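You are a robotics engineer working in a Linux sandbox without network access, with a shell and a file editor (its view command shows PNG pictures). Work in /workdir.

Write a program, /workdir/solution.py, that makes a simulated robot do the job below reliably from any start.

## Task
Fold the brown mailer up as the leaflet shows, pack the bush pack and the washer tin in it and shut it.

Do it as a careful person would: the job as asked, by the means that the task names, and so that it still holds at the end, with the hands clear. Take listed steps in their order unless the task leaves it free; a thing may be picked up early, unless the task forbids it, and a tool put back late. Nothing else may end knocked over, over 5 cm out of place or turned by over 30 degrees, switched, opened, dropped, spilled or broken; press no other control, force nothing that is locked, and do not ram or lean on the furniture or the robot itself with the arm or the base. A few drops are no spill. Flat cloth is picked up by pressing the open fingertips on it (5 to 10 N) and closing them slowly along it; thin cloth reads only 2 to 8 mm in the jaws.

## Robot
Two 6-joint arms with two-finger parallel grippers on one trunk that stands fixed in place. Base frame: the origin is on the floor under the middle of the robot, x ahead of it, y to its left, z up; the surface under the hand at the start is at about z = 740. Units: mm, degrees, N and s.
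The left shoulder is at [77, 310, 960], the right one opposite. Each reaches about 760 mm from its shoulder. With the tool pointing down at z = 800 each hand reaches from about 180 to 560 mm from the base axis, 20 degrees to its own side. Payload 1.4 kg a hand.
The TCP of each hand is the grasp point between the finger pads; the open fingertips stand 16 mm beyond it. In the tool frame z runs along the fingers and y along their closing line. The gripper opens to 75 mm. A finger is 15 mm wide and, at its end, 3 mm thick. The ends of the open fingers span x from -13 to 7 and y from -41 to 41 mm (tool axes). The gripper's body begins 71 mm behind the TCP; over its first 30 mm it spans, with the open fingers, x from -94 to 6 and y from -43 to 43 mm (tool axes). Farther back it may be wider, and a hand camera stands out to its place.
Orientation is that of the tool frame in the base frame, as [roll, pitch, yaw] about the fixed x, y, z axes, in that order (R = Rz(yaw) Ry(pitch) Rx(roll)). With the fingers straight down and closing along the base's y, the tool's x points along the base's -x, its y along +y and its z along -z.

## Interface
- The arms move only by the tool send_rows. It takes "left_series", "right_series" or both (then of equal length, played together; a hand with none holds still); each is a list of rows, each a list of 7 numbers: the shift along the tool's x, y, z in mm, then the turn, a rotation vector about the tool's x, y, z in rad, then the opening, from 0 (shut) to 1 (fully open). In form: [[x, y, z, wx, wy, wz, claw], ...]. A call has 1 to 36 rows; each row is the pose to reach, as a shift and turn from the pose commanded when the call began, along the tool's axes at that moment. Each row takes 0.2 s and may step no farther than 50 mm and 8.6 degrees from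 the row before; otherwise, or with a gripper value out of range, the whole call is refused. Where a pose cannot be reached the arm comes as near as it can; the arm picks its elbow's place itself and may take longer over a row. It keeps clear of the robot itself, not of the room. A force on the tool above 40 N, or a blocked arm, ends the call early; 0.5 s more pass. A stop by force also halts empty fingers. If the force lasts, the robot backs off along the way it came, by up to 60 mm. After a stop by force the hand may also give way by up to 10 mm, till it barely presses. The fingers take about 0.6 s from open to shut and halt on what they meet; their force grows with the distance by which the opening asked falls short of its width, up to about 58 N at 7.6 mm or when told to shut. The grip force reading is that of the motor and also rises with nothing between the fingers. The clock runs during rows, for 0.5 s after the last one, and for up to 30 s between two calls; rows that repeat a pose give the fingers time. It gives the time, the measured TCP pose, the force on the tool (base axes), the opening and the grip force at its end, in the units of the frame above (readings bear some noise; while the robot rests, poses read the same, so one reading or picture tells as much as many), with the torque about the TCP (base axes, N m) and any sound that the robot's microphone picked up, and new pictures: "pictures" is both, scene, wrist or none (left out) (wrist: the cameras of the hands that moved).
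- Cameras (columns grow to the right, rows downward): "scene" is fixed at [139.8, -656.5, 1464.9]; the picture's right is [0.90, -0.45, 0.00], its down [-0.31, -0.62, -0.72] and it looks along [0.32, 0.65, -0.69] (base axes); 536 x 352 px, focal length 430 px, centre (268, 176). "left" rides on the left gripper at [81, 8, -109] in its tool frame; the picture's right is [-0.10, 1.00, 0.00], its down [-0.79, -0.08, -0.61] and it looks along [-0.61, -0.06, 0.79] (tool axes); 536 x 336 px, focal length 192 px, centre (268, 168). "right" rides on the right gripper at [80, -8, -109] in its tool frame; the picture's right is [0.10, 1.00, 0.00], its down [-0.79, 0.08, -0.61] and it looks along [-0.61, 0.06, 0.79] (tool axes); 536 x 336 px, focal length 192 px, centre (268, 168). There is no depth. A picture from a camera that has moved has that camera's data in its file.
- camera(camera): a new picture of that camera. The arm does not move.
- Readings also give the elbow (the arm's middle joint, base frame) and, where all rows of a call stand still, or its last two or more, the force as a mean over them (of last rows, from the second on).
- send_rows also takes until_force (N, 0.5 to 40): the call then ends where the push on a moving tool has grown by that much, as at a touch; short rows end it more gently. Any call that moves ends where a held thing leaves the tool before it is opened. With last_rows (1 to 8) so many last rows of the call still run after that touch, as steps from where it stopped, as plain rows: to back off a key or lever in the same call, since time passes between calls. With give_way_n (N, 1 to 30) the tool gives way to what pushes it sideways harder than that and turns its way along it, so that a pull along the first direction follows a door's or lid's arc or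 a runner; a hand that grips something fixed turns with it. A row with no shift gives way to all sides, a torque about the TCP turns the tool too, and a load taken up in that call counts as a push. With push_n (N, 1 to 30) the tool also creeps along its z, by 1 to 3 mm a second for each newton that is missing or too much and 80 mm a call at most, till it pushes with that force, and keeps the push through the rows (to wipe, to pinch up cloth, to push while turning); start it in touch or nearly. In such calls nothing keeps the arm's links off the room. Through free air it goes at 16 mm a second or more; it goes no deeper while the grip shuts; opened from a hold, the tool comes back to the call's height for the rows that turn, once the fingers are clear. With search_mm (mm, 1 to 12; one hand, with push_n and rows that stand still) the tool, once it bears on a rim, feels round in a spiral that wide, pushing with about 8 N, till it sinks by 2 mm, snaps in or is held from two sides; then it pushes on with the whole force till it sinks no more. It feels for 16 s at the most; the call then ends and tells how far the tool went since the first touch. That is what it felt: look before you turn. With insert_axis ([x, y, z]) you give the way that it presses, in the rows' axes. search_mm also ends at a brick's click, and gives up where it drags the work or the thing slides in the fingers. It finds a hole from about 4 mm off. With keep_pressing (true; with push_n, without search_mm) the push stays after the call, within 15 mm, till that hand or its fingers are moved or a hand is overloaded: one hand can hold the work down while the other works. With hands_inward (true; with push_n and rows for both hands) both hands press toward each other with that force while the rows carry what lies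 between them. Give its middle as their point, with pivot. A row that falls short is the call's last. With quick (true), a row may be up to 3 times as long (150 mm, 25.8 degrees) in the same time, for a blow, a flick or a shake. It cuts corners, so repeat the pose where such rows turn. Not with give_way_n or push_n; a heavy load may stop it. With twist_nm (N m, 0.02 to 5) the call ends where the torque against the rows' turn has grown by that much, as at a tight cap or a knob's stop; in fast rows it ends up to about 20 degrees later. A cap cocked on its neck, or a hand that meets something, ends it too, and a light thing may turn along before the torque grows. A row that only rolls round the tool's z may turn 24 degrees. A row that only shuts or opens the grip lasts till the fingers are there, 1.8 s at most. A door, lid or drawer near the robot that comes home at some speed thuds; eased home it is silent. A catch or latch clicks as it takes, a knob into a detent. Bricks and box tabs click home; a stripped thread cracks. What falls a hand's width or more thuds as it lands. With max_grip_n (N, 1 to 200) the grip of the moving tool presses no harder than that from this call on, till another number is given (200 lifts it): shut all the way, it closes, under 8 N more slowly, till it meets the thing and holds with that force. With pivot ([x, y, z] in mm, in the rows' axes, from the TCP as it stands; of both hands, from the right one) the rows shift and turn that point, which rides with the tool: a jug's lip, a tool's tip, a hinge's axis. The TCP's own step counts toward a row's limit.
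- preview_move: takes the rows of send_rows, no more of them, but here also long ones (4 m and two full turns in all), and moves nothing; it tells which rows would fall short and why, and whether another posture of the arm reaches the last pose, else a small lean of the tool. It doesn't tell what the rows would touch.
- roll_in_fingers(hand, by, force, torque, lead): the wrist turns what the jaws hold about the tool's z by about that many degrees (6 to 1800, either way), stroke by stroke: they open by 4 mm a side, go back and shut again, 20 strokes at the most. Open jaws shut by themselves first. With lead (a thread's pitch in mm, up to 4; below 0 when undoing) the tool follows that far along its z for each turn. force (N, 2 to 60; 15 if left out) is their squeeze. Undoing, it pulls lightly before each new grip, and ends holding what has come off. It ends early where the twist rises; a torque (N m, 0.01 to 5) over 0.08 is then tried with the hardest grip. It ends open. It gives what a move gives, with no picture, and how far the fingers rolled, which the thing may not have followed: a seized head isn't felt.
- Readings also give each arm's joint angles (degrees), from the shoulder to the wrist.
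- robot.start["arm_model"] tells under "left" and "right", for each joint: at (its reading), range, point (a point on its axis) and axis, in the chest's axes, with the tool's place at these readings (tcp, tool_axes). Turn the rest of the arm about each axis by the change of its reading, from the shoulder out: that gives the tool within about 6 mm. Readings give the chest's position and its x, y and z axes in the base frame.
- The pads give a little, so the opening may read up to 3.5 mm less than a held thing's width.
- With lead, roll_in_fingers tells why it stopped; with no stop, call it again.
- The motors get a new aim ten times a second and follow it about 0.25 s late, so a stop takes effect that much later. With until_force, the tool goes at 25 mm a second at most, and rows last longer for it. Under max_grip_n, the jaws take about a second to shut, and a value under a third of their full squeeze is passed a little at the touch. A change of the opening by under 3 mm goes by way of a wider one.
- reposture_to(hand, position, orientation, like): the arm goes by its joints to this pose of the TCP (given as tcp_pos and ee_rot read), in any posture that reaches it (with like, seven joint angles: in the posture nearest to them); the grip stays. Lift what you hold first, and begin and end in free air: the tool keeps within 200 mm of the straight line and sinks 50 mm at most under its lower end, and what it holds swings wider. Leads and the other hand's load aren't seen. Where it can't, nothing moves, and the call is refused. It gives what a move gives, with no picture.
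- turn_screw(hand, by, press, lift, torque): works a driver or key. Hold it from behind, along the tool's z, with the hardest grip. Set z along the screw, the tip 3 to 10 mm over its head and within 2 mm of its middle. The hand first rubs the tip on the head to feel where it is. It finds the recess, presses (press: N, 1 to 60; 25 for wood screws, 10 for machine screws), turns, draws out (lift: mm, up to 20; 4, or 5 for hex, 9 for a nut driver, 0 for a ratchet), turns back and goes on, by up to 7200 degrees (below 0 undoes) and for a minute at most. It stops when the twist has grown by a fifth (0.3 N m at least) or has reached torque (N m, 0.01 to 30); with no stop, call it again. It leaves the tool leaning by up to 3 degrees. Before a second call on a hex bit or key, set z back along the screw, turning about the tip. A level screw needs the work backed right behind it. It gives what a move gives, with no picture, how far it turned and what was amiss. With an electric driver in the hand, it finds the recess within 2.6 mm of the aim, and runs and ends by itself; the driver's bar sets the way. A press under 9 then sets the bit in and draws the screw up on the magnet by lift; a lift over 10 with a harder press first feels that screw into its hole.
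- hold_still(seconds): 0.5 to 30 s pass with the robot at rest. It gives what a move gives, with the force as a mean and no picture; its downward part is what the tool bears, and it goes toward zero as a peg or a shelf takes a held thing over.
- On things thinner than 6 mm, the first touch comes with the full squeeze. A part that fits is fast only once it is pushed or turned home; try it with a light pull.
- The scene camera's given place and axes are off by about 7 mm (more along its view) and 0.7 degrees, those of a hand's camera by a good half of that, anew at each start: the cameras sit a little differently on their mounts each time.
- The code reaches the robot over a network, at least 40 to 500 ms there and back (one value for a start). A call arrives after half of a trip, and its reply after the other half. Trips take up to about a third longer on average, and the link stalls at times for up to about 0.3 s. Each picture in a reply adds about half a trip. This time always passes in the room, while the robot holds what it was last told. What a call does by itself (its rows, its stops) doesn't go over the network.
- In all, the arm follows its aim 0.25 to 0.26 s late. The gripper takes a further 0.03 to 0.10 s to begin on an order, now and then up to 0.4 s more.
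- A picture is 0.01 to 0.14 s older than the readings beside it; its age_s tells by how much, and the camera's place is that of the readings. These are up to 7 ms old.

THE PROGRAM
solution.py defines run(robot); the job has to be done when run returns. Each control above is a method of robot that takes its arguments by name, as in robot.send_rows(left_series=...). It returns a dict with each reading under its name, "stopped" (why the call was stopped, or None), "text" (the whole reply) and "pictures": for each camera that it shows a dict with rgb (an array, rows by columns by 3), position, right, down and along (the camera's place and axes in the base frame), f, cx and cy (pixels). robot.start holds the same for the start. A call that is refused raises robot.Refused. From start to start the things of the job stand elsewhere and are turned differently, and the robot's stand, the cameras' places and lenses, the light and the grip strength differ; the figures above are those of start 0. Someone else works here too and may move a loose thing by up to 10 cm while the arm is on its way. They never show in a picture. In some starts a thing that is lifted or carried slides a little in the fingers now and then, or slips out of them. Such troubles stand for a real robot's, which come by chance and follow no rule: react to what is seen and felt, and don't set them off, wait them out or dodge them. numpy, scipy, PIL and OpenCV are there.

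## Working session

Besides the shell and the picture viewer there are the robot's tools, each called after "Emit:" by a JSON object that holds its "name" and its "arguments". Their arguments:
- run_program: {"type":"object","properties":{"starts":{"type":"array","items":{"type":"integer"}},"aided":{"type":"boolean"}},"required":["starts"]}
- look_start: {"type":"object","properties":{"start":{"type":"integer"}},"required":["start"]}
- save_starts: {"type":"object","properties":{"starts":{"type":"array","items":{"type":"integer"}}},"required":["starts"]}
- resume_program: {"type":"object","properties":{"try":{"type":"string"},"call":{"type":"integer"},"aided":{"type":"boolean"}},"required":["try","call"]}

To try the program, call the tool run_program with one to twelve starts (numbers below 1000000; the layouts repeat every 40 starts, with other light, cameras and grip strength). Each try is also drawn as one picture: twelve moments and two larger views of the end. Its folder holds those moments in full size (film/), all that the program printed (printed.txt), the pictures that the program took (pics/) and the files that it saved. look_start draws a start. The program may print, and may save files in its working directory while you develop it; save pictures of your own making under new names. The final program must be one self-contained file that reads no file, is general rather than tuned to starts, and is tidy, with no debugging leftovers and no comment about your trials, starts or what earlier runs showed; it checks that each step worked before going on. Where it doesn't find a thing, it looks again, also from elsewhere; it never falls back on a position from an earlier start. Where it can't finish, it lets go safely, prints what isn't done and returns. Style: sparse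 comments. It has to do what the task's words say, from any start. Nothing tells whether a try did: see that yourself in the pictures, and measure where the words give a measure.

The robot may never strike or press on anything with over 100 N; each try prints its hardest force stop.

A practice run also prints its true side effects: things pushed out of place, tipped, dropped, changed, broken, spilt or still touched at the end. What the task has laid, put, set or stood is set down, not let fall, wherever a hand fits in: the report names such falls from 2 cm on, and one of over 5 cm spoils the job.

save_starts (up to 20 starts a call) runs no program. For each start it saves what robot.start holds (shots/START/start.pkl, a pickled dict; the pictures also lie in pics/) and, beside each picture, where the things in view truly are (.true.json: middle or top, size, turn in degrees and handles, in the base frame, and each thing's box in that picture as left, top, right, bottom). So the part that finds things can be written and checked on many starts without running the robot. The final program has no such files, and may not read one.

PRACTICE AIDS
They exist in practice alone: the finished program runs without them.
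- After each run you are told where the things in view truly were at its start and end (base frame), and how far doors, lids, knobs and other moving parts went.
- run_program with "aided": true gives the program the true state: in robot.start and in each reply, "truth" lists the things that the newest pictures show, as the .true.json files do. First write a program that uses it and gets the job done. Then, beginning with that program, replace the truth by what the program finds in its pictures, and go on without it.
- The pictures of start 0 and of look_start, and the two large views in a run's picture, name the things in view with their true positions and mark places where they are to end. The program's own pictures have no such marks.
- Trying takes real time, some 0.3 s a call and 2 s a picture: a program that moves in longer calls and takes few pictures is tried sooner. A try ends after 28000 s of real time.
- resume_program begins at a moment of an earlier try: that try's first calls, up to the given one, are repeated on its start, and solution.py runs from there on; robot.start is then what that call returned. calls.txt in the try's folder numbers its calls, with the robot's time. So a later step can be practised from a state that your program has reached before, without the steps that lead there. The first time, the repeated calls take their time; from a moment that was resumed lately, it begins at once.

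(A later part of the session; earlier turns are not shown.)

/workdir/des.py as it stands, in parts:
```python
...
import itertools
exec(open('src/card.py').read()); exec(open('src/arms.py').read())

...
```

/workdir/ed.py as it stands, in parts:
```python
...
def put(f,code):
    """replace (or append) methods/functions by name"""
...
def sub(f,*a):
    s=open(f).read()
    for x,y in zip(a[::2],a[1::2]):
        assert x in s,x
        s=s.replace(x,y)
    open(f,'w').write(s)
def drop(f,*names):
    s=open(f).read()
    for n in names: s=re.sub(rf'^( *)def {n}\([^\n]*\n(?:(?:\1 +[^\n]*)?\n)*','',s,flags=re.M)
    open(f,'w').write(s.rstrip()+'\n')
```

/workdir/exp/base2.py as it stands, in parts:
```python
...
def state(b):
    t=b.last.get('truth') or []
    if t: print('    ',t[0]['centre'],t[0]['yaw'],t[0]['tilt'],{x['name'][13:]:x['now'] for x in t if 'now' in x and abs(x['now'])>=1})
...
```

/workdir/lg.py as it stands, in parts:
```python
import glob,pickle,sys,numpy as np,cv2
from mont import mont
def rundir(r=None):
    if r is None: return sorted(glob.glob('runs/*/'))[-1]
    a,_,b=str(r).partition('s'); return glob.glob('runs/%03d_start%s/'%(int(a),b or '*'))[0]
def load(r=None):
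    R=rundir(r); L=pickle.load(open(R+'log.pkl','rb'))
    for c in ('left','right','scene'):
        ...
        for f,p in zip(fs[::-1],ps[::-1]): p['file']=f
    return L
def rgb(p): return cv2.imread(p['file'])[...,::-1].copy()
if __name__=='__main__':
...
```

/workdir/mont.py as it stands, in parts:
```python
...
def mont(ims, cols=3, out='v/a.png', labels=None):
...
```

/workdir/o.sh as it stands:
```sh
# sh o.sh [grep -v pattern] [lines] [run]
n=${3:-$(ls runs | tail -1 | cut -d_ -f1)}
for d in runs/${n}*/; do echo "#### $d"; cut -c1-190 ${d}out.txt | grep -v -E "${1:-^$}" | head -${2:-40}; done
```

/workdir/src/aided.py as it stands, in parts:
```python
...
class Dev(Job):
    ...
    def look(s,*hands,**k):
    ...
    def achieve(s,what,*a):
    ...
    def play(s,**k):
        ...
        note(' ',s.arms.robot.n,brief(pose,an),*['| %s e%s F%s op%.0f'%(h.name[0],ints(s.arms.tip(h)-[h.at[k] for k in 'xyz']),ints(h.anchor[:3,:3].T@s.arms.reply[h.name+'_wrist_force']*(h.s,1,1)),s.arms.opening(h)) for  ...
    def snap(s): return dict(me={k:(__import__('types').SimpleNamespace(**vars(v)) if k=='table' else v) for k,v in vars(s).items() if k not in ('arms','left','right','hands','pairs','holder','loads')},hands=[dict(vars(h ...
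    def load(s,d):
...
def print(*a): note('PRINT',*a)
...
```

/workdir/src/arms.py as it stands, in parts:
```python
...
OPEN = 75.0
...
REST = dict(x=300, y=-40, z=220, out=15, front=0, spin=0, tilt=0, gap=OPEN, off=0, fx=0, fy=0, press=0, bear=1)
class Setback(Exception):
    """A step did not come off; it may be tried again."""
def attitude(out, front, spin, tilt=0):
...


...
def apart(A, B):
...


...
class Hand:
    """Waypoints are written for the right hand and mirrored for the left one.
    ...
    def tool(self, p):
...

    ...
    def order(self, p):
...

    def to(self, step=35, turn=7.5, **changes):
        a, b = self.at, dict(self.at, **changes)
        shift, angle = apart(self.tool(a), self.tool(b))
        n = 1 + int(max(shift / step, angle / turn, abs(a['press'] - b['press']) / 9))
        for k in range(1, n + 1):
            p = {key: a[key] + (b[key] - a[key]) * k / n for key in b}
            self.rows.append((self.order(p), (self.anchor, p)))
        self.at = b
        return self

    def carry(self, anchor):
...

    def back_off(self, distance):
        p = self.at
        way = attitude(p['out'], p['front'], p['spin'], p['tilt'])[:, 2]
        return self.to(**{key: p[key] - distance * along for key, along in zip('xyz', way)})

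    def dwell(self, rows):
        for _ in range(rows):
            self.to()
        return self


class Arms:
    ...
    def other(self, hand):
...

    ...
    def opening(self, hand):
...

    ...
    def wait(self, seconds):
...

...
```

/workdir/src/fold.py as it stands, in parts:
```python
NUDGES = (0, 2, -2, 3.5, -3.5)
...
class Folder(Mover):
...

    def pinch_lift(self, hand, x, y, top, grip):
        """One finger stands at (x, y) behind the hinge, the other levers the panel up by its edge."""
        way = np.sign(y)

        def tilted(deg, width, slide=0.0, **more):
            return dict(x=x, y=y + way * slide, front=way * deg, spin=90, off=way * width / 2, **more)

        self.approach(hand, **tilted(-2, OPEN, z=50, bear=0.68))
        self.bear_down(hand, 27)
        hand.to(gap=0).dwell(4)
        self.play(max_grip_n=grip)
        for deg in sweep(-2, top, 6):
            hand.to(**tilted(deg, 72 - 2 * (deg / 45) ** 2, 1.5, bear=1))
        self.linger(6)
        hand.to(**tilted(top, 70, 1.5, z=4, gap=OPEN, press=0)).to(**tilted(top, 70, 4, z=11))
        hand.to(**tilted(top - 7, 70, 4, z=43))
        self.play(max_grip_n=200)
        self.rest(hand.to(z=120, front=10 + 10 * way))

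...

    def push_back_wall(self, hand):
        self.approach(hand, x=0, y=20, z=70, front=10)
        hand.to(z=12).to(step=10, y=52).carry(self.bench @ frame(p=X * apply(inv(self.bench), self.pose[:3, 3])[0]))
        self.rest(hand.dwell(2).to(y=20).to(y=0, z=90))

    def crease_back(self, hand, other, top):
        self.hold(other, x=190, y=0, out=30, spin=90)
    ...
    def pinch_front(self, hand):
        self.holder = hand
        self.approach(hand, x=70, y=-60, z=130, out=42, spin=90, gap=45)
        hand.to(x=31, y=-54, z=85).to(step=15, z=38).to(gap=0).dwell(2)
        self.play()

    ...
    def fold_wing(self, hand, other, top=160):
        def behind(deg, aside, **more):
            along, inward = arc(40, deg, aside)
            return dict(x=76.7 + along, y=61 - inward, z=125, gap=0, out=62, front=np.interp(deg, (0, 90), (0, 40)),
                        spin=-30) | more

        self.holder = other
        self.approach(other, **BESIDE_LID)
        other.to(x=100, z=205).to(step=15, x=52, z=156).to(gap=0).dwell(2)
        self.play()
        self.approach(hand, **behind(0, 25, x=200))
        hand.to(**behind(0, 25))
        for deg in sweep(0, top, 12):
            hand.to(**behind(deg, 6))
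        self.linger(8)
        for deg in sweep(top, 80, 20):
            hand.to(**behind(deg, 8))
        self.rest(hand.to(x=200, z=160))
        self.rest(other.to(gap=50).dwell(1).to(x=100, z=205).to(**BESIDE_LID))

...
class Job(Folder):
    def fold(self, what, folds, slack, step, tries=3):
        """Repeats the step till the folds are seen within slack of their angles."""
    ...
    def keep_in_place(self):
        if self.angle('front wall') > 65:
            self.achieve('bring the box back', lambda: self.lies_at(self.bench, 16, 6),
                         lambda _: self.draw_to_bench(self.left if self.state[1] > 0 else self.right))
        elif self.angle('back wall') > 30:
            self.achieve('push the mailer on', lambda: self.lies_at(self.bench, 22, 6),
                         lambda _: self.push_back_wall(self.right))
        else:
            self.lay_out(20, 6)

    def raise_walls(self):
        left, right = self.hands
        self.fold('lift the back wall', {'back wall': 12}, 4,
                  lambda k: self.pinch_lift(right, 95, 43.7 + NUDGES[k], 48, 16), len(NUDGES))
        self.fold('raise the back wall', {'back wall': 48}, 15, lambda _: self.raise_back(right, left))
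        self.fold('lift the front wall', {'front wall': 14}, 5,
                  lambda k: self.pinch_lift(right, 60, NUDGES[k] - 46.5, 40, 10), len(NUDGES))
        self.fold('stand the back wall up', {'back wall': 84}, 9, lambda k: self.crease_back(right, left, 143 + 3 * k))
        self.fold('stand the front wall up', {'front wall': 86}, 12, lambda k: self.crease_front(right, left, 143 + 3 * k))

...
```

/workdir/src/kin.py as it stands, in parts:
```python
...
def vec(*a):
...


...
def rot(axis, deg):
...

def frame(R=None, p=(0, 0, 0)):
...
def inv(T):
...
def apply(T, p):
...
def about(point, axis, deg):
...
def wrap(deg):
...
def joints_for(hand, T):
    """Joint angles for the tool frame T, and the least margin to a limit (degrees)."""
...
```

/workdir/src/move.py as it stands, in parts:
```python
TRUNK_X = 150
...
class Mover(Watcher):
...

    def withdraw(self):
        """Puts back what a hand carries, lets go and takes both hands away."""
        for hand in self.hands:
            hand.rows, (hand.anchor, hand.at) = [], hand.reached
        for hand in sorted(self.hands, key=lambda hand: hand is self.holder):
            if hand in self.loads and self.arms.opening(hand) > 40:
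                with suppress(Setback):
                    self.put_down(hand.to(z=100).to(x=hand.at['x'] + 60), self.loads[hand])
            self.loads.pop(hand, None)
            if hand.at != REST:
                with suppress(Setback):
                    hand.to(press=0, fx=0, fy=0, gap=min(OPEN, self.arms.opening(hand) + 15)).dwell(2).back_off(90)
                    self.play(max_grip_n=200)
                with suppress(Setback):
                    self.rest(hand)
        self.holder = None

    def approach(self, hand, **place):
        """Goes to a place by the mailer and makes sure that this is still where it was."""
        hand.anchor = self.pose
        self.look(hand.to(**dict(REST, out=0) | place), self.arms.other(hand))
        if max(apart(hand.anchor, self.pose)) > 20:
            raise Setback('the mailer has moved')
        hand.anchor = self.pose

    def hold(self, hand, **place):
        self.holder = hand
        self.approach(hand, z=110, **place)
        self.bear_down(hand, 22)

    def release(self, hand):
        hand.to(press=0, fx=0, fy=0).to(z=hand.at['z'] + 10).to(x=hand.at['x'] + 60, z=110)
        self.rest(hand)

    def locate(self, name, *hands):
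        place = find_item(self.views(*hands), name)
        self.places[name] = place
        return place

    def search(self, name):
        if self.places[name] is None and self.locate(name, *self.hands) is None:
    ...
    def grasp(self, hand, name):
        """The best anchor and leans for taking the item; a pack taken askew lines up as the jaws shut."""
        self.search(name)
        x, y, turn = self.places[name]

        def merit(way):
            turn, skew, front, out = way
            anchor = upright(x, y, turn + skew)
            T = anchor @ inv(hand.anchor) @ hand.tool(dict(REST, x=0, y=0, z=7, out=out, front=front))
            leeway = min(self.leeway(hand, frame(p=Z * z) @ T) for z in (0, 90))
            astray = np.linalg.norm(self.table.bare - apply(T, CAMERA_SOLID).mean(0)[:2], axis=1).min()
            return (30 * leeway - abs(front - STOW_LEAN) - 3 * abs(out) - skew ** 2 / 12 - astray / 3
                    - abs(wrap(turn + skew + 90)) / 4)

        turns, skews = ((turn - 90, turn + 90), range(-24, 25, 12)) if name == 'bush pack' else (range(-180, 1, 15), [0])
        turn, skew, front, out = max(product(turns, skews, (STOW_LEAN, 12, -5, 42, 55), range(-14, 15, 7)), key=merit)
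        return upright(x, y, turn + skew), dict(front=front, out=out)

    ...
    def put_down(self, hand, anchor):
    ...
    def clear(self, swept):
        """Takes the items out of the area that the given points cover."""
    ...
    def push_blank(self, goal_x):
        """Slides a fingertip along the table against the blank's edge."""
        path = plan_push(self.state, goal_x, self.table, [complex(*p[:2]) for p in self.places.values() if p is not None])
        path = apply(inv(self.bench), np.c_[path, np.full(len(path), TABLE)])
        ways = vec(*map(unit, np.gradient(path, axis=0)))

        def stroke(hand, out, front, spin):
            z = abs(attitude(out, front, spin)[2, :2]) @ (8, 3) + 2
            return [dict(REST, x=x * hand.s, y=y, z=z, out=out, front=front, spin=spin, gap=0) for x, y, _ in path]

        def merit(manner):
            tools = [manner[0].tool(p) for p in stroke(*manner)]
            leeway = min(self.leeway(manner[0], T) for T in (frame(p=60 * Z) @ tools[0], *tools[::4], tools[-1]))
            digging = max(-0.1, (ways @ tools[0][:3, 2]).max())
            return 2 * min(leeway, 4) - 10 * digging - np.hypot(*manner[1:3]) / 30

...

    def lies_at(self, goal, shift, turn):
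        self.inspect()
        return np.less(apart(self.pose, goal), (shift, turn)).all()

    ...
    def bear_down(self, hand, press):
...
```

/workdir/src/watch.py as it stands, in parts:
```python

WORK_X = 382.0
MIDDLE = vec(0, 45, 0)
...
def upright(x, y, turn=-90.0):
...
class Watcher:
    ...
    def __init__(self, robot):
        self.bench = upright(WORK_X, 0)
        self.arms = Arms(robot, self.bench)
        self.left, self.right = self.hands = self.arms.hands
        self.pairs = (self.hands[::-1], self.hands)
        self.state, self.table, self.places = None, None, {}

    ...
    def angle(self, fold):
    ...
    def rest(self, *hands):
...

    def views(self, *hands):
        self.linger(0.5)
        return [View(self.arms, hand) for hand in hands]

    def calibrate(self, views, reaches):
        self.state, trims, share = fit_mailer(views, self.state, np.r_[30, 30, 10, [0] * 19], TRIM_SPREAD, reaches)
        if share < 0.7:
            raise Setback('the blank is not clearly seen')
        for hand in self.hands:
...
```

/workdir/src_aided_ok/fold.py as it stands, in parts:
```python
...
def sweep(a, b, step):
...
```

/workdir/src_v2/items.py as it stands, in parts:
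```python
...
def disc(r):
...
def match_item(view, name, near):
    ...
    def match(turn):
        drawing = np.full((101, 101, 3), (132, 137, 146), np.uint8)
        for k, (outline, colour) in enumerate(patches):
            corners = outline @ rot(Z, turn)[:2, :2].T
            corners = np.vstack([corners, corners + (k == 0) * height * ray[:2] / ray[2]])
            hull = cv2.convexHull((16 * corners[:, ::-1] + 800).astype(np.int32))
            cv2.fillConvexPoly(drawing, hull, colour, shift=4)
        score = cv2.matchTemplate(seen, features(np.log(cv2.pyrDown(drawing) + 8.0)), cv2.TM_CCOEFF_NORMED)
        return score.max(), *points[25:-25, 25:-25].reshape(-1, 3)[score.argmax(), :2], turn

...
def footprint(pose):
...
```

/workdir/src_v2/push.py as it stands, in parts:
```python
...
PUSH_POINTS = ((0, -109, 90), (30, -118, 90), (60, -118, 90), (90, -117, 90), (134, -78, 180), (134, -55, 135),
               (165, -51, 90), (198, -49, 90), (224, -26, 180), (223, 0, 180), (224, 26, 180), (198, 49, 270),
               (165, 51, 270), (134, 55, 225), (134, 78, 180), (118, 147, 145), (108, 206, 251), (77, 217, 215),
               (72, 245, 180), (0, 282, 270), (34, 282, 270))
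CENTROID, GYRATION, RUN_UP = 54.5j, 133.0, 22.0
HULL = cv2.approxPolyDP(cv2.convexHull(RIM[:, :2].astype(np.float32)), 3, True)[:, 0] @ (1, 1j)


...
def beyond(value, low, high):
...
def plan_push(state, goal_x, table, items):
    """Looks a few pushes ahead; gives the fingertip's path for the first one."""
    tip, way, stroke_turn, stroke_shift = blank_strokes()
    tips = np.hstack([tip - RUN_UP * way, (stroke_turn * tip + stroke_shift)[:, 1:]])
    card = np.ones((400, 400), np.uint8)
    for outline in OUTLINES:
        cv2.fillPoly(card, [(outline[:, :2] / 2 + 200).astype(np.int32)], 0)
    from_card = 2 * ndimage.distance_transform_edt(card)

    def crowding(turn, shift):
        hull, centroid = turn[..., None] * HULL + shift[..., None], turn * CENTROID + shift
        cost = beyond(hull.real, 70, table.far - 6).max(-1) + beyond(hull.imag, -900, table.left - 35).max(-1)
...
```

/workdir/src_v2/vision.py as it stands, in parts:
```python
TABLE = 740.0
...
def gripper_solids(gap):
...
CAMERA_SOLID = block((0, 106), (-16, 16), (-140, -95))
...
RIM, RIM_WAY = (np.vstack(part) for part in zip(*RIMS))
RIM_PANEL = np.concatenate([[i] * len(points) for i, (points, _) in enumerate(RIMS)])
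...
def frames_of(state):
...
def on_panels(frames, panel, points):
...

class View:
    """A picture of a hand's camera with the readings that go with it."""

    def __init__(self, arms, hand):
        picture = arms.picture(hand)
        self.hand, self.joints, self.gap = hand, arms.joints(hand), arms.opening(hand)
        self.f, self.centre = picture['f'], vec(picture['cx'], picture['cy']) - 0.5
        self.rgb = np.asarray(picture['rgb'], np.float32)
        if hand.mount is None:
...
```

```bash
cd /workdir; sh o.sh '^$' 90
```

```text
#### runs/053_start28/
== +raise_walls() @ 221 t 283
-- lift the back wall
224 look 0.99 (391.0 -3.4 0.4 y-90.0 t0)  | err [-4,-6,0]
227 look 0.99 (391.0 -3.4 0.4 y-90.0 t0)  | err [-4,-6,0]
231 look 0.94 (390.8 -3.4 0.3 y-89.9 t0)  | err [-3,-6,0]
  232 (390.8 -3.4 0.2 y-89.9 t0)  | r e[-2,0,-4] F[0,-1,9] op75
  233 (390.8 -3.4 0.2 y-89.9 t0)  | r e[-1,-4,-7] F[0,1,30] op75
  234 (391.0 -3.6 0.4 y-89.9 t0)  | r e[0,-4,-6] F[-4,2,31] op73
  235 (388.8 -3.6 0.2 y-89.8 t0) B13 | r e[1,-7,-10] F[-2,2,23] op58
  237 (389.7 -3.8 0.1 y-89.8 t0)  | r e[0,0,0] F[1,-1,-1] op74
242 look 0.97 (389.6 -4.0 0.4 y-89.8 t0)  | err [-4,-6,0]
-- raise the back wall
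245 look 0.97 (389.6 -4.0 0.4 y-89.8 t0)  | err [-4,-6,0]
248 look 0.97 (389.6 -4.0 0.4 y-89.8 t0)  | err [-4,-6,0]
252 look 0.93 (389.7 -3.9 0.2 y-89.8 t0)  | err [-4,-6,0]
  253 (389.7 -3.9 0.2 y-89.8 t0)  | l e[-2,2,3] F[0,0,13] op15
  254 (389.7 -3.9 0.1 y-89.8 t0)  | l e[3,-6,-5] F[-1,0,20] op14
258 look 0.44 (389.7 -3.9 0.1 y-89.8 t0)  | err [-4,-4,1]
  259 (392.7 -2.1 0.1 y-87.7 t0) B101 Lid8 | r e[-1,-2,2] F[0,0,3] op0
267 look 0.98 (392.6 -2.0 0.1 y-87.7 t0)  | err [-4,-6,0] B=51 Lid=-1
-- lift the front wall
270 look 0.98 (392.8 -2.0 0.1 y-87.7 t0)  | err [-3,-6,0] B=51 Lid=-1
273 look 0.99 (392.8 -2.0 0.1 y-87.7 t0)  | err [-3,-6,0] B=51 Lid=-1
277 look 0.96 (392.7 -2.1 0.2 y-87.7 t0) B50 Lid2 | err [-3,-7,0]
  278 (392.6 -2.1 0.2 y-87.7 t0)  | r e[-1,-3,-4] F[0,0,8] op75
  279 (392.7 -2.1 0.2 y-87.7 t0)  | r e[3,-7,-6] F[-3,-3,30] op75
  280 (392.1 -2.1 0.2 y-87.7 t0)  | r e[3,-5,-6] F[-2,0,29] op68
  ! 281 stopped in row 8 (right hand): the force on the tool passed its limit at 40 N (the readings are from after the stop); the commande
PRINT While trying to lift the front wall: stopped in row 8 (right hand): the force on the tool passed its limit at 40 N (the readings are from after the stop); the commanded pose is now the
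  282 (409.9 0.4 4.4 y-87.0 t4) F8 B45 | r e[-73,113,-25] F[2,-6,1] op75
287 look 0.98 (411.9 1.0 -0.0 y-86.8 t0)  | err [-4,-7,0]
290 look 0.97 (411.9 1.0 -0.0 y-86.8 t0)  | err [-4,-6,0]
294 look 0.98 (412.2 0.8 0.0 y-86.8 t0)  | err [-5,-6,0]
299 look 0.97 (411.9 1.0 -0.0 y-86.8 t0)  | err [-4,-6,0]
303 look 0.98 (412.2 0.8 0.0 y-86.8 t0)  | err [-4,-6,0]
308 look 0.97 (411.9 1.0 -0.0 y-86.8 t0)  | err [-3,-6,0]
312 look 0.97 (412.2 0.8 0.0 y-86.8 t0)  | err [-4,-6,0]
317 look 0.97 (411.9 1.0 -0.0 y-86.8 t0)  | err [-3,-6,0]
FAILED Unfinished('push the mailer on')
```

```bash
cd /workdir && cat > q.py <<'E'
# python3 q.py run n n ...: readings of calls
from lg import *
L={l['n']:l for l in load(sys.argv[1])}
for n in sys.argv[2:]:
    l=L[int(n)]; a=l['args']
    print(n,l['call'],{k:(len(v),np.round(v[-1],2).tolist()) if 'series' in k else v for k,v in a.items() if k not in('like','pictures','orientation','position')},l.get('stopped') or '')
    for h in ('left','right'):
        if h+'_series' in a or a.get('hand')==h: print('   ',h,*[l[h+k] for k in ('_tcp_pos','_joint angles','_wrist_force','_opening')])
    x=[t for t in l['text'].split('\n') if t and not t.startswith(('left_','right_','chest','time','taken','stop')) and 'joints allow' not in t]
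    if x: print('   ',x)
E
python3 q.py 53 280 281 282 283; python3 lg.py 3 0.7 53:257 258 280s 282s 282r 282l
```

```text
280 send_rows {'right_series': (5, [-0.0, 0.0, -0.0, -0.0, 0.0, 0.0, 0.0]), 'max_grip_n': 10} 
    right [300.1, -61.8, 751.4] [49.6, 37.6, 0.0, 110.6, 29.8, 89.7, -42.0] [0.3, 2.5, 28.9] 68.5
281 send_rows {'right_series': (8, [-16.84, -83.62, 13.07, -0.43, -0.06, -0.1, 0.0])} stopped in row 8 (right hand): the force on the tool passed its limit at 40 N (the readings are from after the stop); the commanded pose is now the measured one
    right [309.8, -65.8, 774.1] [39.9, 58.2, 0.0, 73.0, 74.1, 71.1, -55.3] [0.1, 0.9, 2.7] 64.7
282 send_rows {'right_series': (13, [-65.84, -115.17, -108.71, 0.36, -0.25, -0.17, 1.0]), 'max_grip_n': 200} 
    right [472.3, 9.7, 812.1] [34.9, 73.4, 0.0, 25.6, 78.3, 70.7, -62.0] [-5.7, -2.6, 1.4] 75.0
283 send_rows {'right_series': (15, [240.45, 168.71, -225.56, 0.19, -0.16, 1.62, 1.0])} 
    right [365.7, -310.3, 966.6] [-9.4, 16.0, 0.0, 90.3, 73.3, 73.1, -12.1] [3.7, -0.9, 1.3] 75.0
```

View /workdir/v/a.png

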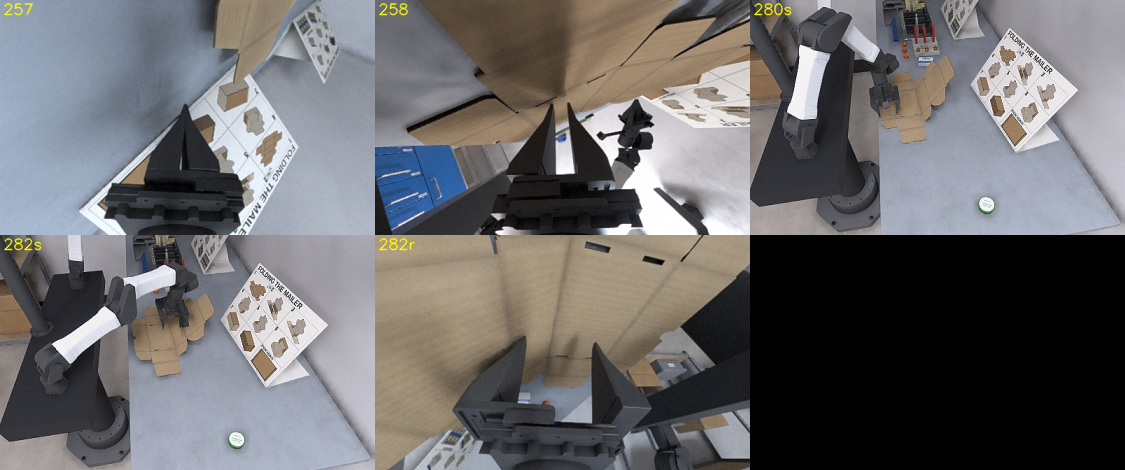

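```bash
cd /workdir && cat > t2.py <<'E'
from vis import *
for cx in (340,360,371,392):
  for x,out in ((60,0),(95,0),(60,10),(95,12)):
    h=Hand('right',frame(rot(Z,-90),(cx,0,740)))
    print(cx,x,out,*[joints_for('right',h.tool(dict(REST,x=x,y=-48,z=3,out=out,front=-t,spin=90,off=-35)))[0].round().astype(int) for t in (30,35,40)])
E
python3 t2.py
```

```text
340 60 0 [ 44  51  86  65  70 -50] [ 43  55  80  72  67 -53] [ 41  60  73  79  65 -56]
340 95 0 [ 40  47  94  63  71 -54] [ 39  51  88  69  69 -56] [ 38  56  82  76  67 -59]
340 60 10 [ 41  45  95  58  64 -56] [ 40  50  89  65  62 -60] [ 38  55  82  72  60 -63]
340 95 12 [ 36  41 103  55  64 -62] [ 35  46  97  62  62 -65] [ 34  51  90  70  61 -69]
360 60 0 [ 42  54  80  69  70 -52] [ 41  59  73  76  68 -55] [ 40  64  65  84  66 -58]
360 95 0 [ 39  50  88  66  72 -55] [ 37  55  82  73  70 -58] [ 36  59  75  80  68 -61]
360 60 10 [ 39  48  89  61  64 -58] [ 38  53  83  69  62 -61] [ 37  58  75  77  61 -65]
360 95 12 [ 34  44  97  58  65 -64] [ 33  49  91  66  63 -67] [ 32  54  84  74  62 -71]
371 60 0 [ 41  56  76  71  71 -53] [ 40  61  69  78  68 -56] [ 39  66  61  86  66 -58]
371 95 0 [ 38  52  85  68  72 -56] [ 36  56  78  75  70 -59] [ 35  62  71  82  68 -62]
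371 60 10 [ 38  50  86  63  65 -59] [ 37  55  79  71  63 -62] [ 36  60  71  79  61 -66]
371 95 12 [ 33  46  94  60  65 -65] [ 32  51  87  68  63 -68] [ 31  56  80  76  62 -71]
392 60 0 [ 39  60  69  75  71 -55] [ 38  65  60  83  69 -57] [ 37  72  50  92  67 -60]
392 95 0 [ 36  55  78  72  73 -58] [ 35  60  70  79  71 -60] [ 34  66  62  87  69 -63]
392 60 10 [ 36  54  79  67  65 -61] [ 35  59  71  76  63 -64] [ 34  65  62  84  62 -67]
392 95 12 [ 32  50  88  64  65 -66] [ 31  55  80  72  64 -70] [ 30  60  72  81  63 -73]
```

```bash
cd /workdir && python3 - <<'E'
from ed import *
put('src/arms.py','''
    def back_off(self, distance):
        way = attitude(*(self.at[key] for key in ('out', 'front', 'spin', 'tilt')))[:, 2]
        for _ in range(0, distance, 15):
            step = {key: self.at[key] - 15 * along for key, along in zip('xyz', way)}
            if self.reaches(**step):
                self.to(**step)
        return self
''')
sub('src/arms.py','''    def to(self''','''    def reaches(self, **changes):
        return joints_for(self.name, self.order(dict(self.at, **changes)))[1] > 3

    def to(self''')
put('src/watch.py','''
    def views(self, *hands):
        self.play()
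        if self.seen[0] is not self.arms.reply or self.seen[1] != hands:
            self.arms.wait(0.5)
            self.seen = self.arms.reply, hands, [View(self.arms, hand) for hand in hands]
        return list(self.seen[2])
''')
sub('src/watch.py','self.places = None, None, {}','self.places, self.seen = None, None, {}, (None,)','WORK_X = 382.0','WORK_X = 372.0')
sub('src/aided.py',"'pairs',","'pairs','seen',")
put('src/move.py','''
    def withdraw(self):
        """Puts back what a hand carries, lets go and takes both hands away."""
        for hand in self.hands:
            hand.rows, (hand.anchor, hand.at) = [], hand.reached
        for hand in sorted(self.hands, key=lambda hand: hand is self.holder):
            if hand in self.loads and self.arms.opening(hand) > 40:
                with suppress(Setback):
                    self.put_down(hand.to(z=100).to(x=hand.at['x'] + 60), self.loads[hand])
            self.loads.pop(hand, None)
            if hand.at != REST:
                with suppress(Setback):
                    hand.to(press=0, fx=0, fy=0, gap=min(OPEN, self.arms.opening(hand) + 12)).dwell(2).back_off(45)
                    hand.to(z=hand.at['z'] + 50)
                    self.play(max_grip_n=200)
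                with suppress(Setback):
                    self.rest(hand)

    def approach(self, hand, **place):
        """Goes to a place by the mailer; the first hand to come makes sure that it is still there."""
        hand.anchor, other = self.pose, self.arms.other(hand)
        hand.to(**dict(REST, out=0) | place)
        if other.at == REST:
            self.holder = hand
            self.look(hand, other)
            if max(apart(hand.anchor, self.pose)) > 20:
                raise Setback('the mailer has moved')
            hand.anchor = self.pose

    def leeway(self, hand, T, card):
        """The least room that a tool frame leaves at the joints' limits and to what stands around."""
        solids = gripper_solids(OPEN)[2:] + [CAMERA_SOLID]
        x, y, z = apply(T, np.vstack(solids)).T
        rooms = [x[z < 930] - TRUNK_X, (self.table.far + (z - TABLE) / 2 - x)[abs(y) < 270],
                 self.table.left + (z - TABLE) - y, z - TABLE - 8]
        rooms += [np.linalg.norm(beyond(apply(inv(T), card), s.min(0), s.max(0)), axis=1) - 10 for s in solids]
        return min(joints_for(hand.name, T)[1], np.concatenate(rooms).min() / 4, 6)

    def lay_out(self, shift=12, turn=4):
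        """Brings the blank in front of the robot, clear of the leaflet."""
        raised = self.angle('back wall') > 30
        goal = self.bench if raised else upright(min(self.bench[0, 3], self.table.far - 296), 0)
        middle = apply(goal, MIDDLE)
        poses = [frame(p=k * (middle - apply(self.pose, MIDDLE))) @ self.pose for k in np.linspace(0, 1, 20)]
        poses += [about(middle, Z, deg) @ goal for deg in sweep(wrap(self.state[2] + 90), 0, 6)] + [self.bench]
        elbow_room = [disc(r) + self.bench[:2, 3] + (-10, y) for r in (0, 40, 80) for y in (-220, 220)]
        self.clear(np.vstack([footprint(pose) for pose in poses] + elbow_room))

        def push(_):
            if raised and goal[0, 3] - self.state[0] > 30:
                return self.push_back_wall(self.right)
            self.push_blank(goal[0, 3])

        self.achieve('bring the blank in front of the robot', lambda: self.lies_at(goal, shift, turn), push, 20)
''')
drop('src/fold.py','push_back_wall')
sub('src/move.py','''    def lies_at(''','''    def push_back_wall(self, hand):
        self.approach(hand, x=0, y=15, z=70, front=-4)
        hand.to(z=11).to(step=10, y=46).carry(upright(self.bench[0, 3], self.state[1]))
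        self.rest(hand.dwell(2).to(y=15).to(y=-10, z=90))

    def lies_at(''','''        self.holder = hand
        self.approach(hand, z=110''','''        self.approach(hand, z=110''',
'frame(p=Z * z) @ T) for','frame(p=Z * z) @ T, card) for','        x, y, turn = self.places[name]\n','        (x, y, turn), card = self.places[name], rim_of(self.state)[::4]\n',
'self.leeway(manner[0], T) for T in (frame(p=60 * Z) @ tools[0], *tools[::4], tools[-1]))','self.leeway(manner[0], T, card) for T in (frame(p=60 * Z) @ tools[0], *tools[::4], tools[-1]))',
'        ways = vec(*map(unit, np.gradient(path, axis=0)))\n','        ways, card = vec(*map(unit, np.gradient(path, axis=0))), rim_of(self.state)[::4]\n')
sub('src/vision.py','''class View:''','''def rim_of(state):
    return on_panels(frames_of(state), RIM_PANEL, RIM)


class View:''')
put('src/push.py','''
def blank_strokes(points, centroid):
    """Each push's fingertip place and way, and the blank's turn and shift along it, as complex numbers."""
    half = [(x + 1j * y, np.exp(1j * np.radians(deg + skew))) for x, y, deg in points for skew in (-11, 0, 11)]
    point, way = np.transpose(half + [(-p.conjugate(), -w.conjugate()) for p, w in half])[..., None]
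    bend = ((point - centroid).conj() * way).imag / GYRATION ** 2 + 1e-7
    pivot = centroid + 1j * way / bend
    turn = np.exp(1j * np.sign(bend) * vec(0, 8, 15, 23, 32, 44, 58, 75, 95, 120, 150, 185, 220) / abs(point - pivot))
    return point - 6 * way, way, turn, pivot * (1 - turn)
''')
sub('src/push.py','CENTROID, GYRATION, RUN_UP = 54.5j, 133.0, 22.0\nHULL = cv2.approxPolyDP(cv2.convexHull(RIM[:, :2].astype(np.float32)), 3, True)[:, 0] @ (1, 1j)\n','GYRATION, RUN_UP = 133.0, 22.0\n',
'''    tip, way, stroke_turn, stroke_shift = blank_strokes()
''','''    rim = rim_of(np.r_[0, 0, 0, -TABLE, state[4:]])
    plan_view = cv2.convexHull((rim[:, :2] - rim[:, 2:] * (0, 0.5)).astype(np.float32))
    corners = cv2.approxPolyDP(plan_view, 3, True)[:, 0] @ (1, 1j)
    middle = 1j * (54.5 + rim[:, 1].mean() - RIM[:, 1].mean())
    points = [point for point in PUSH_POINTS if point[1] < 53 or rim[:, 2].max() < 20]
    tip, way, stroke_turn, stroke_shift = blank_strokes(points, middle)
''','* HULL','* corners','CENTROID','middle')
sub('src/fold.py','''        self.holder = hand
''','','''        self.holder = other
''','','''        elif self.angle('back wall') > 30:
            self.achieve('push the mailer on', lambda: self.lies_at(self.bench, 22, 6),
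                         lambda _: self.push_back_wall(self.right))
''','','''            hand.to(**tilted(deg, 72 - 2 * (deg / 45) ** 2, 1.5, bear=1))
''','''            step = tilted(deg, 72 - 2 * (deg / 45) ** 2, 1.5, bear=1)
            if hand.reaches(**step):
                top = abs(hand.to(**step).at['front'])
''','sweep(-2, top, 6)','sweep(-2, top, 3)','right, 60, NUDGES','right, 74, NUDGES','def pinch_lift(self, hand, x, y, top, grip)','def pinch_lift(self, hand, x, y, top, grip, out=0)','front=way * deg, spin=90,','out=out, front=way * deg, spin=90,','46.5, 40, 10)','46.5, 42, 10, 5)','self.bear_down(hand, 27)','self.bear_down(hand, 25)')
E
python3 mk.py 52s28:221 '+raise_walls()' '+turn_ears_in()' '+lock_sides()' '+pack()' '+prepare_lid()' '+shut_lid()'
```

```text
runs/052_start28/
```

Emit:
{"name": "resume_program", "arguments": {"try": "052_start28", "call": 221, "aided": true}}

```text
start 28: the program ran to its end; ended at 821 s after 230 calls; force stops 4, the hardest at 54 N; side effects: none; picture: runs/054_start28/film.png
truly, at the start (base frame, mm): brown mailer middle [506.0, -272.0, 741.0], turned 146.0 degrees; bush pack middle [582.0, 97.0, 750.0], turned 75.0 degrees; brown mailer inside top [504.0, -275.0, 743.0], turned 146.0 degrees; washer tin middle [596.0, -527.0, 749.0], turned 149.0 degrees; sealing sleeve middle [423.0, 360.0, 749.0], turned -90.0 degrees; sealing sleeve middle [419.0, 420.0, 749.0], turned -90.0 degrees; blanking slide middle [491.0, 465.0, 799.0], turned -90.0 degrees; sealing sleeve middle [423.0, 480.0, 749.0], turned -90.0 degrees; test nipple middle [492.0, 380.0, 766.0], turned -90.0 degrees; blanking slide middle [539.0, 465.0, 799.0], turned -90.0 degrees; test nipple middle [540.0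, 380.0, 766.0], turned -90.0 degrees; nipple holder middle [540.0, 380.0, 750.0], turned -90.0 degrees; brown mailer tuck flap middle [366.0, -482.0, 741.0], turned to -0.0 degrees (shut 90.0, open 0.0); slide holder middle [540.0, 465.0, 755.0], turned -90.0 degrees; brown mailer right lid wing middle [327.0, -359.0, 741.0], turned to 0.0 degrees (shut 90.0, open 0.0); blanking slide middle [587.0, 465.0, 799.0], turned -90.0 degrees
truly, at the end (base frame, mm): brown mailer middle [396.0, 3.0, 741.0], turned -90.0 degrees; bush pack middle [521.0, 289.0, 750.0], turned 169.0 degrees; brown mailer inside top [400.0, 3.0, 743.0], turned -90.0 degrees; washer tin middle [596.0, -527.0, 749.0], turned 149.0 degrees; sealing sleeve middle [423.0, 360.0, 749.0], turned -90.0 degrees; brown mailer left inner wall middle [396.0, 195.0, 742.0], turned to 0.4 degrees (shut 90.0, open 0.0); brown mailer left lid wing middle [473.0, 104.0, 857.0], turned to 0.0 degrees (shut 90.0, open 0.0); brown mailer right wall top middle [396.0, -126.0, 795.0], turned to 35.4 degrees (shut 90.0, open 0.0); sealing sleeve middle [419.0, 420.0, 749.0], turned -90.0 degrees; test nipple middle [492.0, 380.0, 766.0], turned -90.0 degrees; brown mailer right inner wall middle [396.0, -98.0, 813.0], turned to 66.4 degrees (shut 90.0, open 0.0); brown mailer right lid wing middle [473.0, -98.0, 857.0], turned to -1.2 degrees (shut 90.0, open 0.0); blanking slide middle [491.0, 465.0, 799.0], turned -90.0 degrees; brown mailer left wall top middle [396.0, 160.0, 742.0], turned to -0.2 degrees (shut 90.0, open 0.0); test nipple middle [540.0, 380.0, 766.0], turned -90.0 degrees; sealing sleeve middle [423.0, 480.0, 749.0], turned -90.0 degrees
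truly, parts that move: brown mailer tuck flap turns from 90 (shut) to 0 (open) degrees: -0 at the start, -0 to 1.3 on the way, 0 at the end; brown mailer right lid wing turns from 90 (shut) to 0 (open) degrees: 0 at the start, -3 to 0.2 on the way, -1.2 at the end; brown mailer right inner wall turns from 90 (shut) to 0 (open) degrees: 0 at the start, 0 to 117 on the way, 66.4 at the end; brown mailer left inner wall turns from 90 (shut) to 0 (open) degrees: 0 at the start, 0 to 0.7 on the way, 0.4 at the end; brown mailer right wall top turns from 90 (shut) to 0 (open) degrees: 0 at the start, 0 to 67.1 on the way, 35.4 at the end; brown mailer left wall top turns from 90 (shut) to 0 (open) degrees: -0 at the start, -0.6 to -0 on the way, -0.2 at the end; brown mailer right outer wall turns from 90 (shut) to 0 (open) degrees: -0 at the start, -0.9 to 90.4 on the way, 50.7 at the end; brown mailer left outer wall turns from 90 (shut) to 0 (open) degrees: 0 at the start, -0.7 to 9.6 on the way, 0.2 at the end
```

```bash
cd /workdir; sh o.sh '^$' 130
```

```text
#### runs/054_start28/
== +raise_walls() @ 221 t 283
-- lift the back wall
224 look 0.99 (391.0 -3.4 0.4 y-90.0 t0)  | err [-4,-6,0]
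224 look 0.99 (391.0 -3.4 0.4 y-90.0 t0)  | err [-4,-6,0]
228 look 0.95 (390.8 -3.4 0.3 y-89.9 t0)  | err [-3,-6,0]
  229 (390.8 -3.4 0.1 y-89.9 t0)  | r e[-2,0,-3] F[3,-7,9] op75
  230 (390.8 -3.4 0.2 y-89.9 t0)  | r e[-1,-3,-5] F[-1,-1,29] op75
  231 (390.8 -3.6 0.2 y-89.9 t0)  | r e[-1,-4,-5] F[-1,1,30] op73
  232 (388.8 -3.4 0.3 y-89.6 t0) B10 | r e[1,-12,-14] F[-2,-4,22] op40
  234 (386.6 -5.8 0.2 y-90.1 t0)  | r e[0,0,-1] F[0,0,-3] op75
239 look 0.98 (386.6 -5.8 0.4 y-90.2 t0)  | err [-4,-6,0]
-- raise the back wall
239 look 0.97 (386.6 -5.8 0.4 y-90.2 t0)  | err [-4,-6,0]
239 look 0.97 (386.6 -5.8 0.4 y-90.2 t0)  | err [-4,-6,0]
243 look 0.96 (386.7 -5.8 0.3 y-90.1 t0)  | err [-4,-6,0]
  244 (386.7 -5.8 0.1 y-90.1 t0)  | l e[-2,4,3] F[0,-1,14] op14
  245 (386.7 -5.8 0.1 y-90.1 t0)  | l e[4,-5,-5] F[-1,1,20] op14
  246 (389.8 -3.9 0.0 y-87.9 t0) B101 Lid8 | r e[-1,0,3] F[-1,1,3] op0
254 look 0.99 (389.8 -4.0 0.1 y-87.9 t0)  | err [-5,-6,0] B=52 Lid=-1
-- lift the front wall
254 look 0.99 (389.8 -4.0 0.1 y-87.9 t0)  | err [-5,-6,0] B=52 Lid=-1
254 look 0.99 (389.8 -4.0 0.1 y-87.9 t0)  | err [-5,-6,0] B=52 Lid=-1
258 look 0.97 (389.8 -3.9 0.1 y-87.9 t0) B51 Lid2 | err [-3,-6,0]
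  259 (389.8 -3.9 0.2 y-87.9 t0)  | r e[1,-5,-3] F[-2,0,9] op75
  260 (389.8 -3.9 0.2 y-87.9 t0)  | r e[4,-9,-5] F[-1,-4,29] op75
  261 (389.2 -3.9 0.2 y-87.9 t0)  | r e[4,-6,-4] F[-1,-1,28] op68
  262 (388.0 -3.2 0.2 y-87.0 t0) F46 | r e[2,0,-4] F[2,-5,31] op64
  264 (399.3 -1.3 -0.1 y-88.3 t0) F23 | r e[0,-2,1] F[-2,5,-2] op75
269 look 0.96 (399.2 -1.2 -0.0 y-88.4 t0)  | err [-3,-5,0]
-- stand the back wall up
269 look 0.97 (399.2 -1.2 -0.0 y-88.4 t0)  | err [-3,-5,0]
269 look 0.97 (399.2 -1.2 -0.0 y-88.4 t0)  | err [-3,-5,0]
273 look 0.94 (399.3 -1.2 -0.1 y-88.3 t0)  | err [-2,-7,0]
  274 (399.3 -1.2 0.2 y-88.4 t0) B48 | l e[2,1,0] F[2,-2,16] op74
  275 (399.3 -1.2 0.2 y-88.4 t0)  | l e[4,-4,-3] F[2,1,28] op74
  276 (399.3 -1.2 -0.1 y-88.4 t0) B139 rbe-4 lbe-4 | r e[-4,-2,3] F[0,5,7] op0
284 look 0.96 (398.0 -2.0 0.1 y-89.0 t0)  | err [-4,-6,1] B=82
-- stand the front wall up
284 look 0.96 (398.0 -2.0 0.1 y-89.0 t0)  | err [-4,-6,1] B=82
284 look 0.96 (398.0 -2.0 0.1 y-89.0 t0)  | err [-4,-6,1] B=82
288 look 0.97 (398.2 -1.6 0.2 y-88.5 t0) B82 lbe2 | err [-3,-7,0]
  289 (398.2 -1.7 0.1 y-88.5 t0)  | l e[1,0,1] F[1,2,16] op74
  290 (398.2 -1.7 0.1 y-88.5 t0)  | l e[3,-4,-3] F[1,0,28] op74
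  292 (402.0 -1.9 0.1 y-87.6 t0) F136 rbe2 | r e[2,-3,-1] F[2,-7,5] op0
300 look 0.96 (402.0 -2.0 0.1 y-88.0 t0)  | err [-3,-7,1] F=79
== +turn_ears_in() @ 301 t 469
-- fold the right ears in
304 look 0.97 (402.0 -2.0 0.1 y-88.0 t0)  | err [-3,-7,1] F=79
304 look 0.97 (402.0 -2.0 0.1 y-88.0 t0)  | err [-3,-7,1] F=79
308 look 0.94 (402.0 -2.0 0.1 y-87.6 t0) F80 | err [-3,-6,0]
  309 (400.8 -2.1 0.3 y-87.4 t0) F90 B78 | l e[0,0,1] F[1,0,1] op2
  310 (401.0 -2.1 0.3 y-87.5 t0)  | r e[-1,0,1] F[1,-2,3] op0
  ! 311 the left forearm leant on something, up to 18 N
  311 (404.8 10.1 2.0 y-84.2 t1) B94 Lid5 rbe17 rW-3 | r e[61,21,9] F[25,-6,17] op0
  ! 312 the left forearm leant on something, up to 14 N
  ! 313 the left forearm leant on something, up to 20 N
  313 (398.1 -2.4 0.6 y-88.1 t0) B99 Lid2 rbe5 | r e[-2,0,1] F[0,-1,3] op0
  314 (402.6 0.6 0.3 y-87.0 t0) B79 rfe161 | r e[3,7,-1] F[3,5,-2] op0
322 look 0.94 (402.0 0.0 -0.0 y-87.0 t0)  | err [-3,-6,0] F=81 rfe=90
322 look 0.94 (402.0 0.0 -0.0 y-87.0 t0)  | err [-3,-6,0] F=81 rfe=90
326 look 0.94 (402.1 0.1 -0.1 y-87.0 t0) F80 rfe96 | err [-3,-6,0]
  327 (401.3 0.2 0.3 y-86.9 t0) F90 B77 | l e[0,0,1] F[2,-2,2] op2
  328 (401.7 0.4 0.2 y-87.0 t0)  | r e[-1,-1,1] F[0,-1,2] op0
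  ! 329 the left forearm leant on something, up to 18 N
  329 (405.9 13.0 2.2 y-83.3 t1) B93 Lid6 rbe21 | r e[60,20,8] F[24,-8,17] op0
  ! 330 the left forearm leant on something, up to 13 N
  ! 331 the left forearm leant on something, up to 20 N
337 look 0.94 (400.0 1.0 0.1 y-87.0 t0)  | err [-3,-7,0] F=82 B=80 Lid=1 rfe=90 rbe=8
337 look 0.94 (400.0 1.0 0.1 y-87.0 t0)  | err [-3,-7,0] F=82 B=80 Lid=1 rfe=90 rbe=8
341 look 0.94 (399.7 0.9 0.1 y-86.9 t0) F80 B81 Lid2 | err [-3,-6,0] rbe=8
  342 (398.8 0.9 0.3 y-86.8 t0) F90 B77 rbe8 | l e[0,0,1] F[0,-1,0] op2
  343 (398.9 1.0 0.2 y-87.0 t0)  | r e[-1,-1,1] F[0,1,2] op0
  ! 344 the left forearm leant on something, up to 11 N
  344 (399.9 6.1 0.2 y-85.4 t0) B68 rbe142 | r e[3,-3,-2] F[3,-2,1] op0
352 look 0.93 (400.0 4.0 -0.0 y-86.0 t0)  | err [-4,-6,0] F=79 rfe=91 rbe=87
-- fold the left ears in
352 look 0.93 (400.0 4.0 -0.0 y-86.0 t0)  | err [-4,-6,0] F=79 rfe=91 rbe=88
352 look 0.93 (400.0 4.0 -0.0 y-86.0 t0)  | err [-4,-6,0] F=79 rfe=91 rbe=87
356 look 0.92 (399.7 4.3 -0.0 y-86.1 t0) F80 rbe84 | err [-4,-7,0] rfe=90
  357 (399.9 4.1 0.1 y-86.2 t0) F90 | r e[0,1,1] F[1,-4,1] op2
  358 (399.9 4.1 0.1 y-86.1 t0)  | l e[1,1,1] F[2,-3,4] op0
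  359 (400.2 3.6 0.1 y-86.3 t0) B64 lbe153 | l e[5,-3,-2] F[3,-3,1] op0
  361 (400.5 3.6 0.2 y-86.4 t0) lbe90 | l e[0,0,0] F[0,-1,2] op0
  362 (400.2 3.7 0.2 y-85.8 t0) lfe161 | l e[3,7,-1] F[2,5,-2] op0
370 look 0.97 (400.0 4.0 -0.0 y-86.0 t0) lfe96 | err [-3,-7,1] F=81 rfe=90 rbe=89
-- square the back wall
370 look 0.97 (400.0 4.0 -0.0 y-86.0 t0)  | err [-3,-7,1] F=81 rfe=91 rbe=89
370 look 0.97 (400.0 4.0 -0.0 y-86.0 t0)  | err [-3,-7,1] F=81 rfe=90 rbe=89
374 look 0.96 (399.8 3.8 0.0 y-85.8 t0) F81 | err [-4,-7,0] rfe=90 rbe=88
  375 (397.8 4.2 0.2 y-85.7 t0) F90 B67 | r e[0,0,0] F[1,-3,1] op2
  376 (394.3 4.7 0.3 y-84.2 t0) B92 Lid6 | l e[2,4,-2] F[1,7,1] op0
384 look 0.96 (396.0 5.0 -0.0 y-85.0 t0)  | err [-3,-6,0] F=80 B=83 Lid=-0 rfe=90 rbe=89
== +lock_sides() @ 385 t 696
-- lock the right side wall
388 look 0.94 (396.0 5.0 -0.0 y-85.0 t0)  | err [-3,-6,0] F=81 B=83 Lid=0 rfe=91 rbe=89
388 look 0.93 (396.0 5.0 -0.0 y-85.0 t0)  | err [-3,-6,0] F=81 B=83 Lid=0 rfe=91 rbe=89
392 look 0.93 (395.9 4.6 -0.0 y-84.9 t0) F81 B82 Lid2 | err [-3,-6,0]
  393 (395.1 4.8 0.1 y-84.4 t0) F90 B79 | l e[0,0,1] F[1,-1,2] op2
  394 (395.4 5.7 14.3 y-84.4 t9) lO9 | l e[0,0,1] F[-1,1,3] op2 | r e[0,0,0] F[-1,0,2] op0
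  395 (395.5 5.8 14.3 y-84.4 t9) rO4 | r e[1,-1,-1] F[1,-1,1] op0
  396 (398.5 5.3 0.5 y-84.4 t0) rbe94 rO90 rT67 rI82 lO2 | l e[-1,2,2] F[2,-2,1] op2 | r e[-2,3,3] F[0,-1,6] op29
  397 (397.7 4.9 0.5 y-84.6 t0) rfe90 rbe90 rI114 | r e[0,2,0] F[2,-1,-1] op8
  398 (397.2 5.1 0.5 y-84.4 t0) rT63 rI117 | r e[-1,1,1] F[6,-4,2] op12
  399 (395.6 3.2 0.6 y-84.9 t0) rbe84 rO51 rT36 rI66 | r e[-1,1,-1] F[-1,1,-2] op40
  400 (395.8 4.5 0.1 y-84.9 t0) rbe89 rT40 rI78 | r e[1,-5,-5] F[-1,-1,22] op0
407 look 0.92 (396.0 4.0 -0.0 y-85.0 t0) rT36 rI66 | err [-4,-7,1] F=80 rT=66 rI=97
407 look 0.92 (396.0 4.0 -0.0 y-85.0 t0)  | err [-4,-7,1] F=80 rT=65 rI=97
411 look 0.87 (395.9 4.5 -0.1 y-84.9 t0) F81 rbe84 | err [-4,-6,1] rbe=89 rT=65 rI=96
  412 (395.0 4.9 0.2 y-84.4 t0) F90 | l e[0,0,1] F[1,-2,2] op2
  413 (394.9 5.8 13.6 y-84.2 t9) lO9 | l e[-1,1,1] F[0,-1,3] op2 | r e[1,1,0] F[0,-1,2] op0
  414 (395.0 5.8 13.6 y-84.2 t9)  | r e[0,-1,-1] F[-1,-2,2] op0
  ! 415 stopped in row 26 (right hand): the force on the tool passed its limit at 54 N (the readings are from after the stop); the command
PRINT While trying to lock the right side wall: stopped in row 26 (right hand): the force on the tool passed its limit at 54 N (the readings are from after the stop); the commanded pose is n
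  ! 416 stopped in row 2 (right hand): the force on the tool passed its limit at 46 N (the readings are from after the stop); the commande
  419 (399.9 9.6 0.0 y-85.1 t0) F81 rfe92 rbe88 lO2 | l e[1,1,-2] F[-2,1,-2] op14
424 look 0.90 (400.0 10.0 -0.0 y-85.0 t0)  | err [-4,-7,0] rT=76 rI=96
424 look 0.90 (400.0 10.0 -0.0 y-85.0 t0)  | err [-3,-7,0] rT=77 rI=96
428 look 0.88 (399.9 9.6 -0.0 y-85.1 t0)  | err [-4,-6,1] rT=77 rI=96
  429 (399.9 9.7 0.2 y-84.7 t0) F90 B76 | l e[-1,1,1] F[0,-2,3] op2
434 look 0.92 (392.9 -1.5 -0.1 y-89.4 t0)  | err [-4,-7,1] F=79 rT=71 rI=95
438 look 0.88 (392.6 -1.3 -0.1 y-89.2 t0) F81 | err [-3,-7,0] rT=72 rI=95 lI=-4
  439 (391.8 -1.2 0.2 y-89.0 t0) F90 | l e[-1,0,1] F[1,-1,2] op2
  440 (392.2 -0.1 14.7 y-88.7 t10) lO10 | l e[-1,0,1] F[0,2,5] op2 | r e[1,0,0] F[0,0,3] op0
  441 (392.2 -0.1 14.7 y-88.7 t10)  | r e[1,-1,-1] F[0,1,-2] op0
  ! 442 stopped in row 26 (right hand): the force on the tool passed its limit at 52 N (the readings are from after the stop); the command
PRINT While trying to lock the right side wall: stopped in row 26 (right hand): the force on the tool passed its limit at 52 N (the readings are from after the stop); the commanded pose is n
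  ! 443 stopped in row 2 (right hand): the force on the tool passed its limit at 49 N (the readings are from after the stop); the commande
  446 (396.4 3.1 0.0 y-89.9 t0) F81 B79 rbe93 lO2 | l e[1,1,-2] F[0,0,-2] op14
451 look 0.93 (396.0 3.0 -0.0 y-90.0 t0)  | err [-3,-7,0] rT=73 rI=95
FAILED Unfinished('lock the right side wall')
```

```bash
cd /workdir && cat > crop.py <<'E'
# python3 crop.py cols run:n ...  scene crops around the box
from lg import *
c,*ns=sys.argv[1:]; ims=[]; lab=[]
for n in ns:
    if ':' in n: r,n=n.split(':'); L={l['n']:l for l in load(r)}
    p=L[int(n)]['pictures']['scene']; d=np.array([390,0,840])-p['position']; u,v=[int(c0+p['f']*(d@p[k])/(d@p['along'])) for c0,k in((p['cx'],'right'),(p['cy'],'down'))]
    im=np.pad(rgb(p),((100,100),(100,100),(0,0)))[v+20:v+180,u+10:u+190]; ims.append(cv2.resize(im,None,fx=2.2,fy=2.2,interpolation=cv2.INTER_CUBIC)); lab.append(n)
mont(ims,int(c),labels=lab)
E
python3 crop.py 3 54:309 310 311 343 344 398
```

```text
(no output)
```

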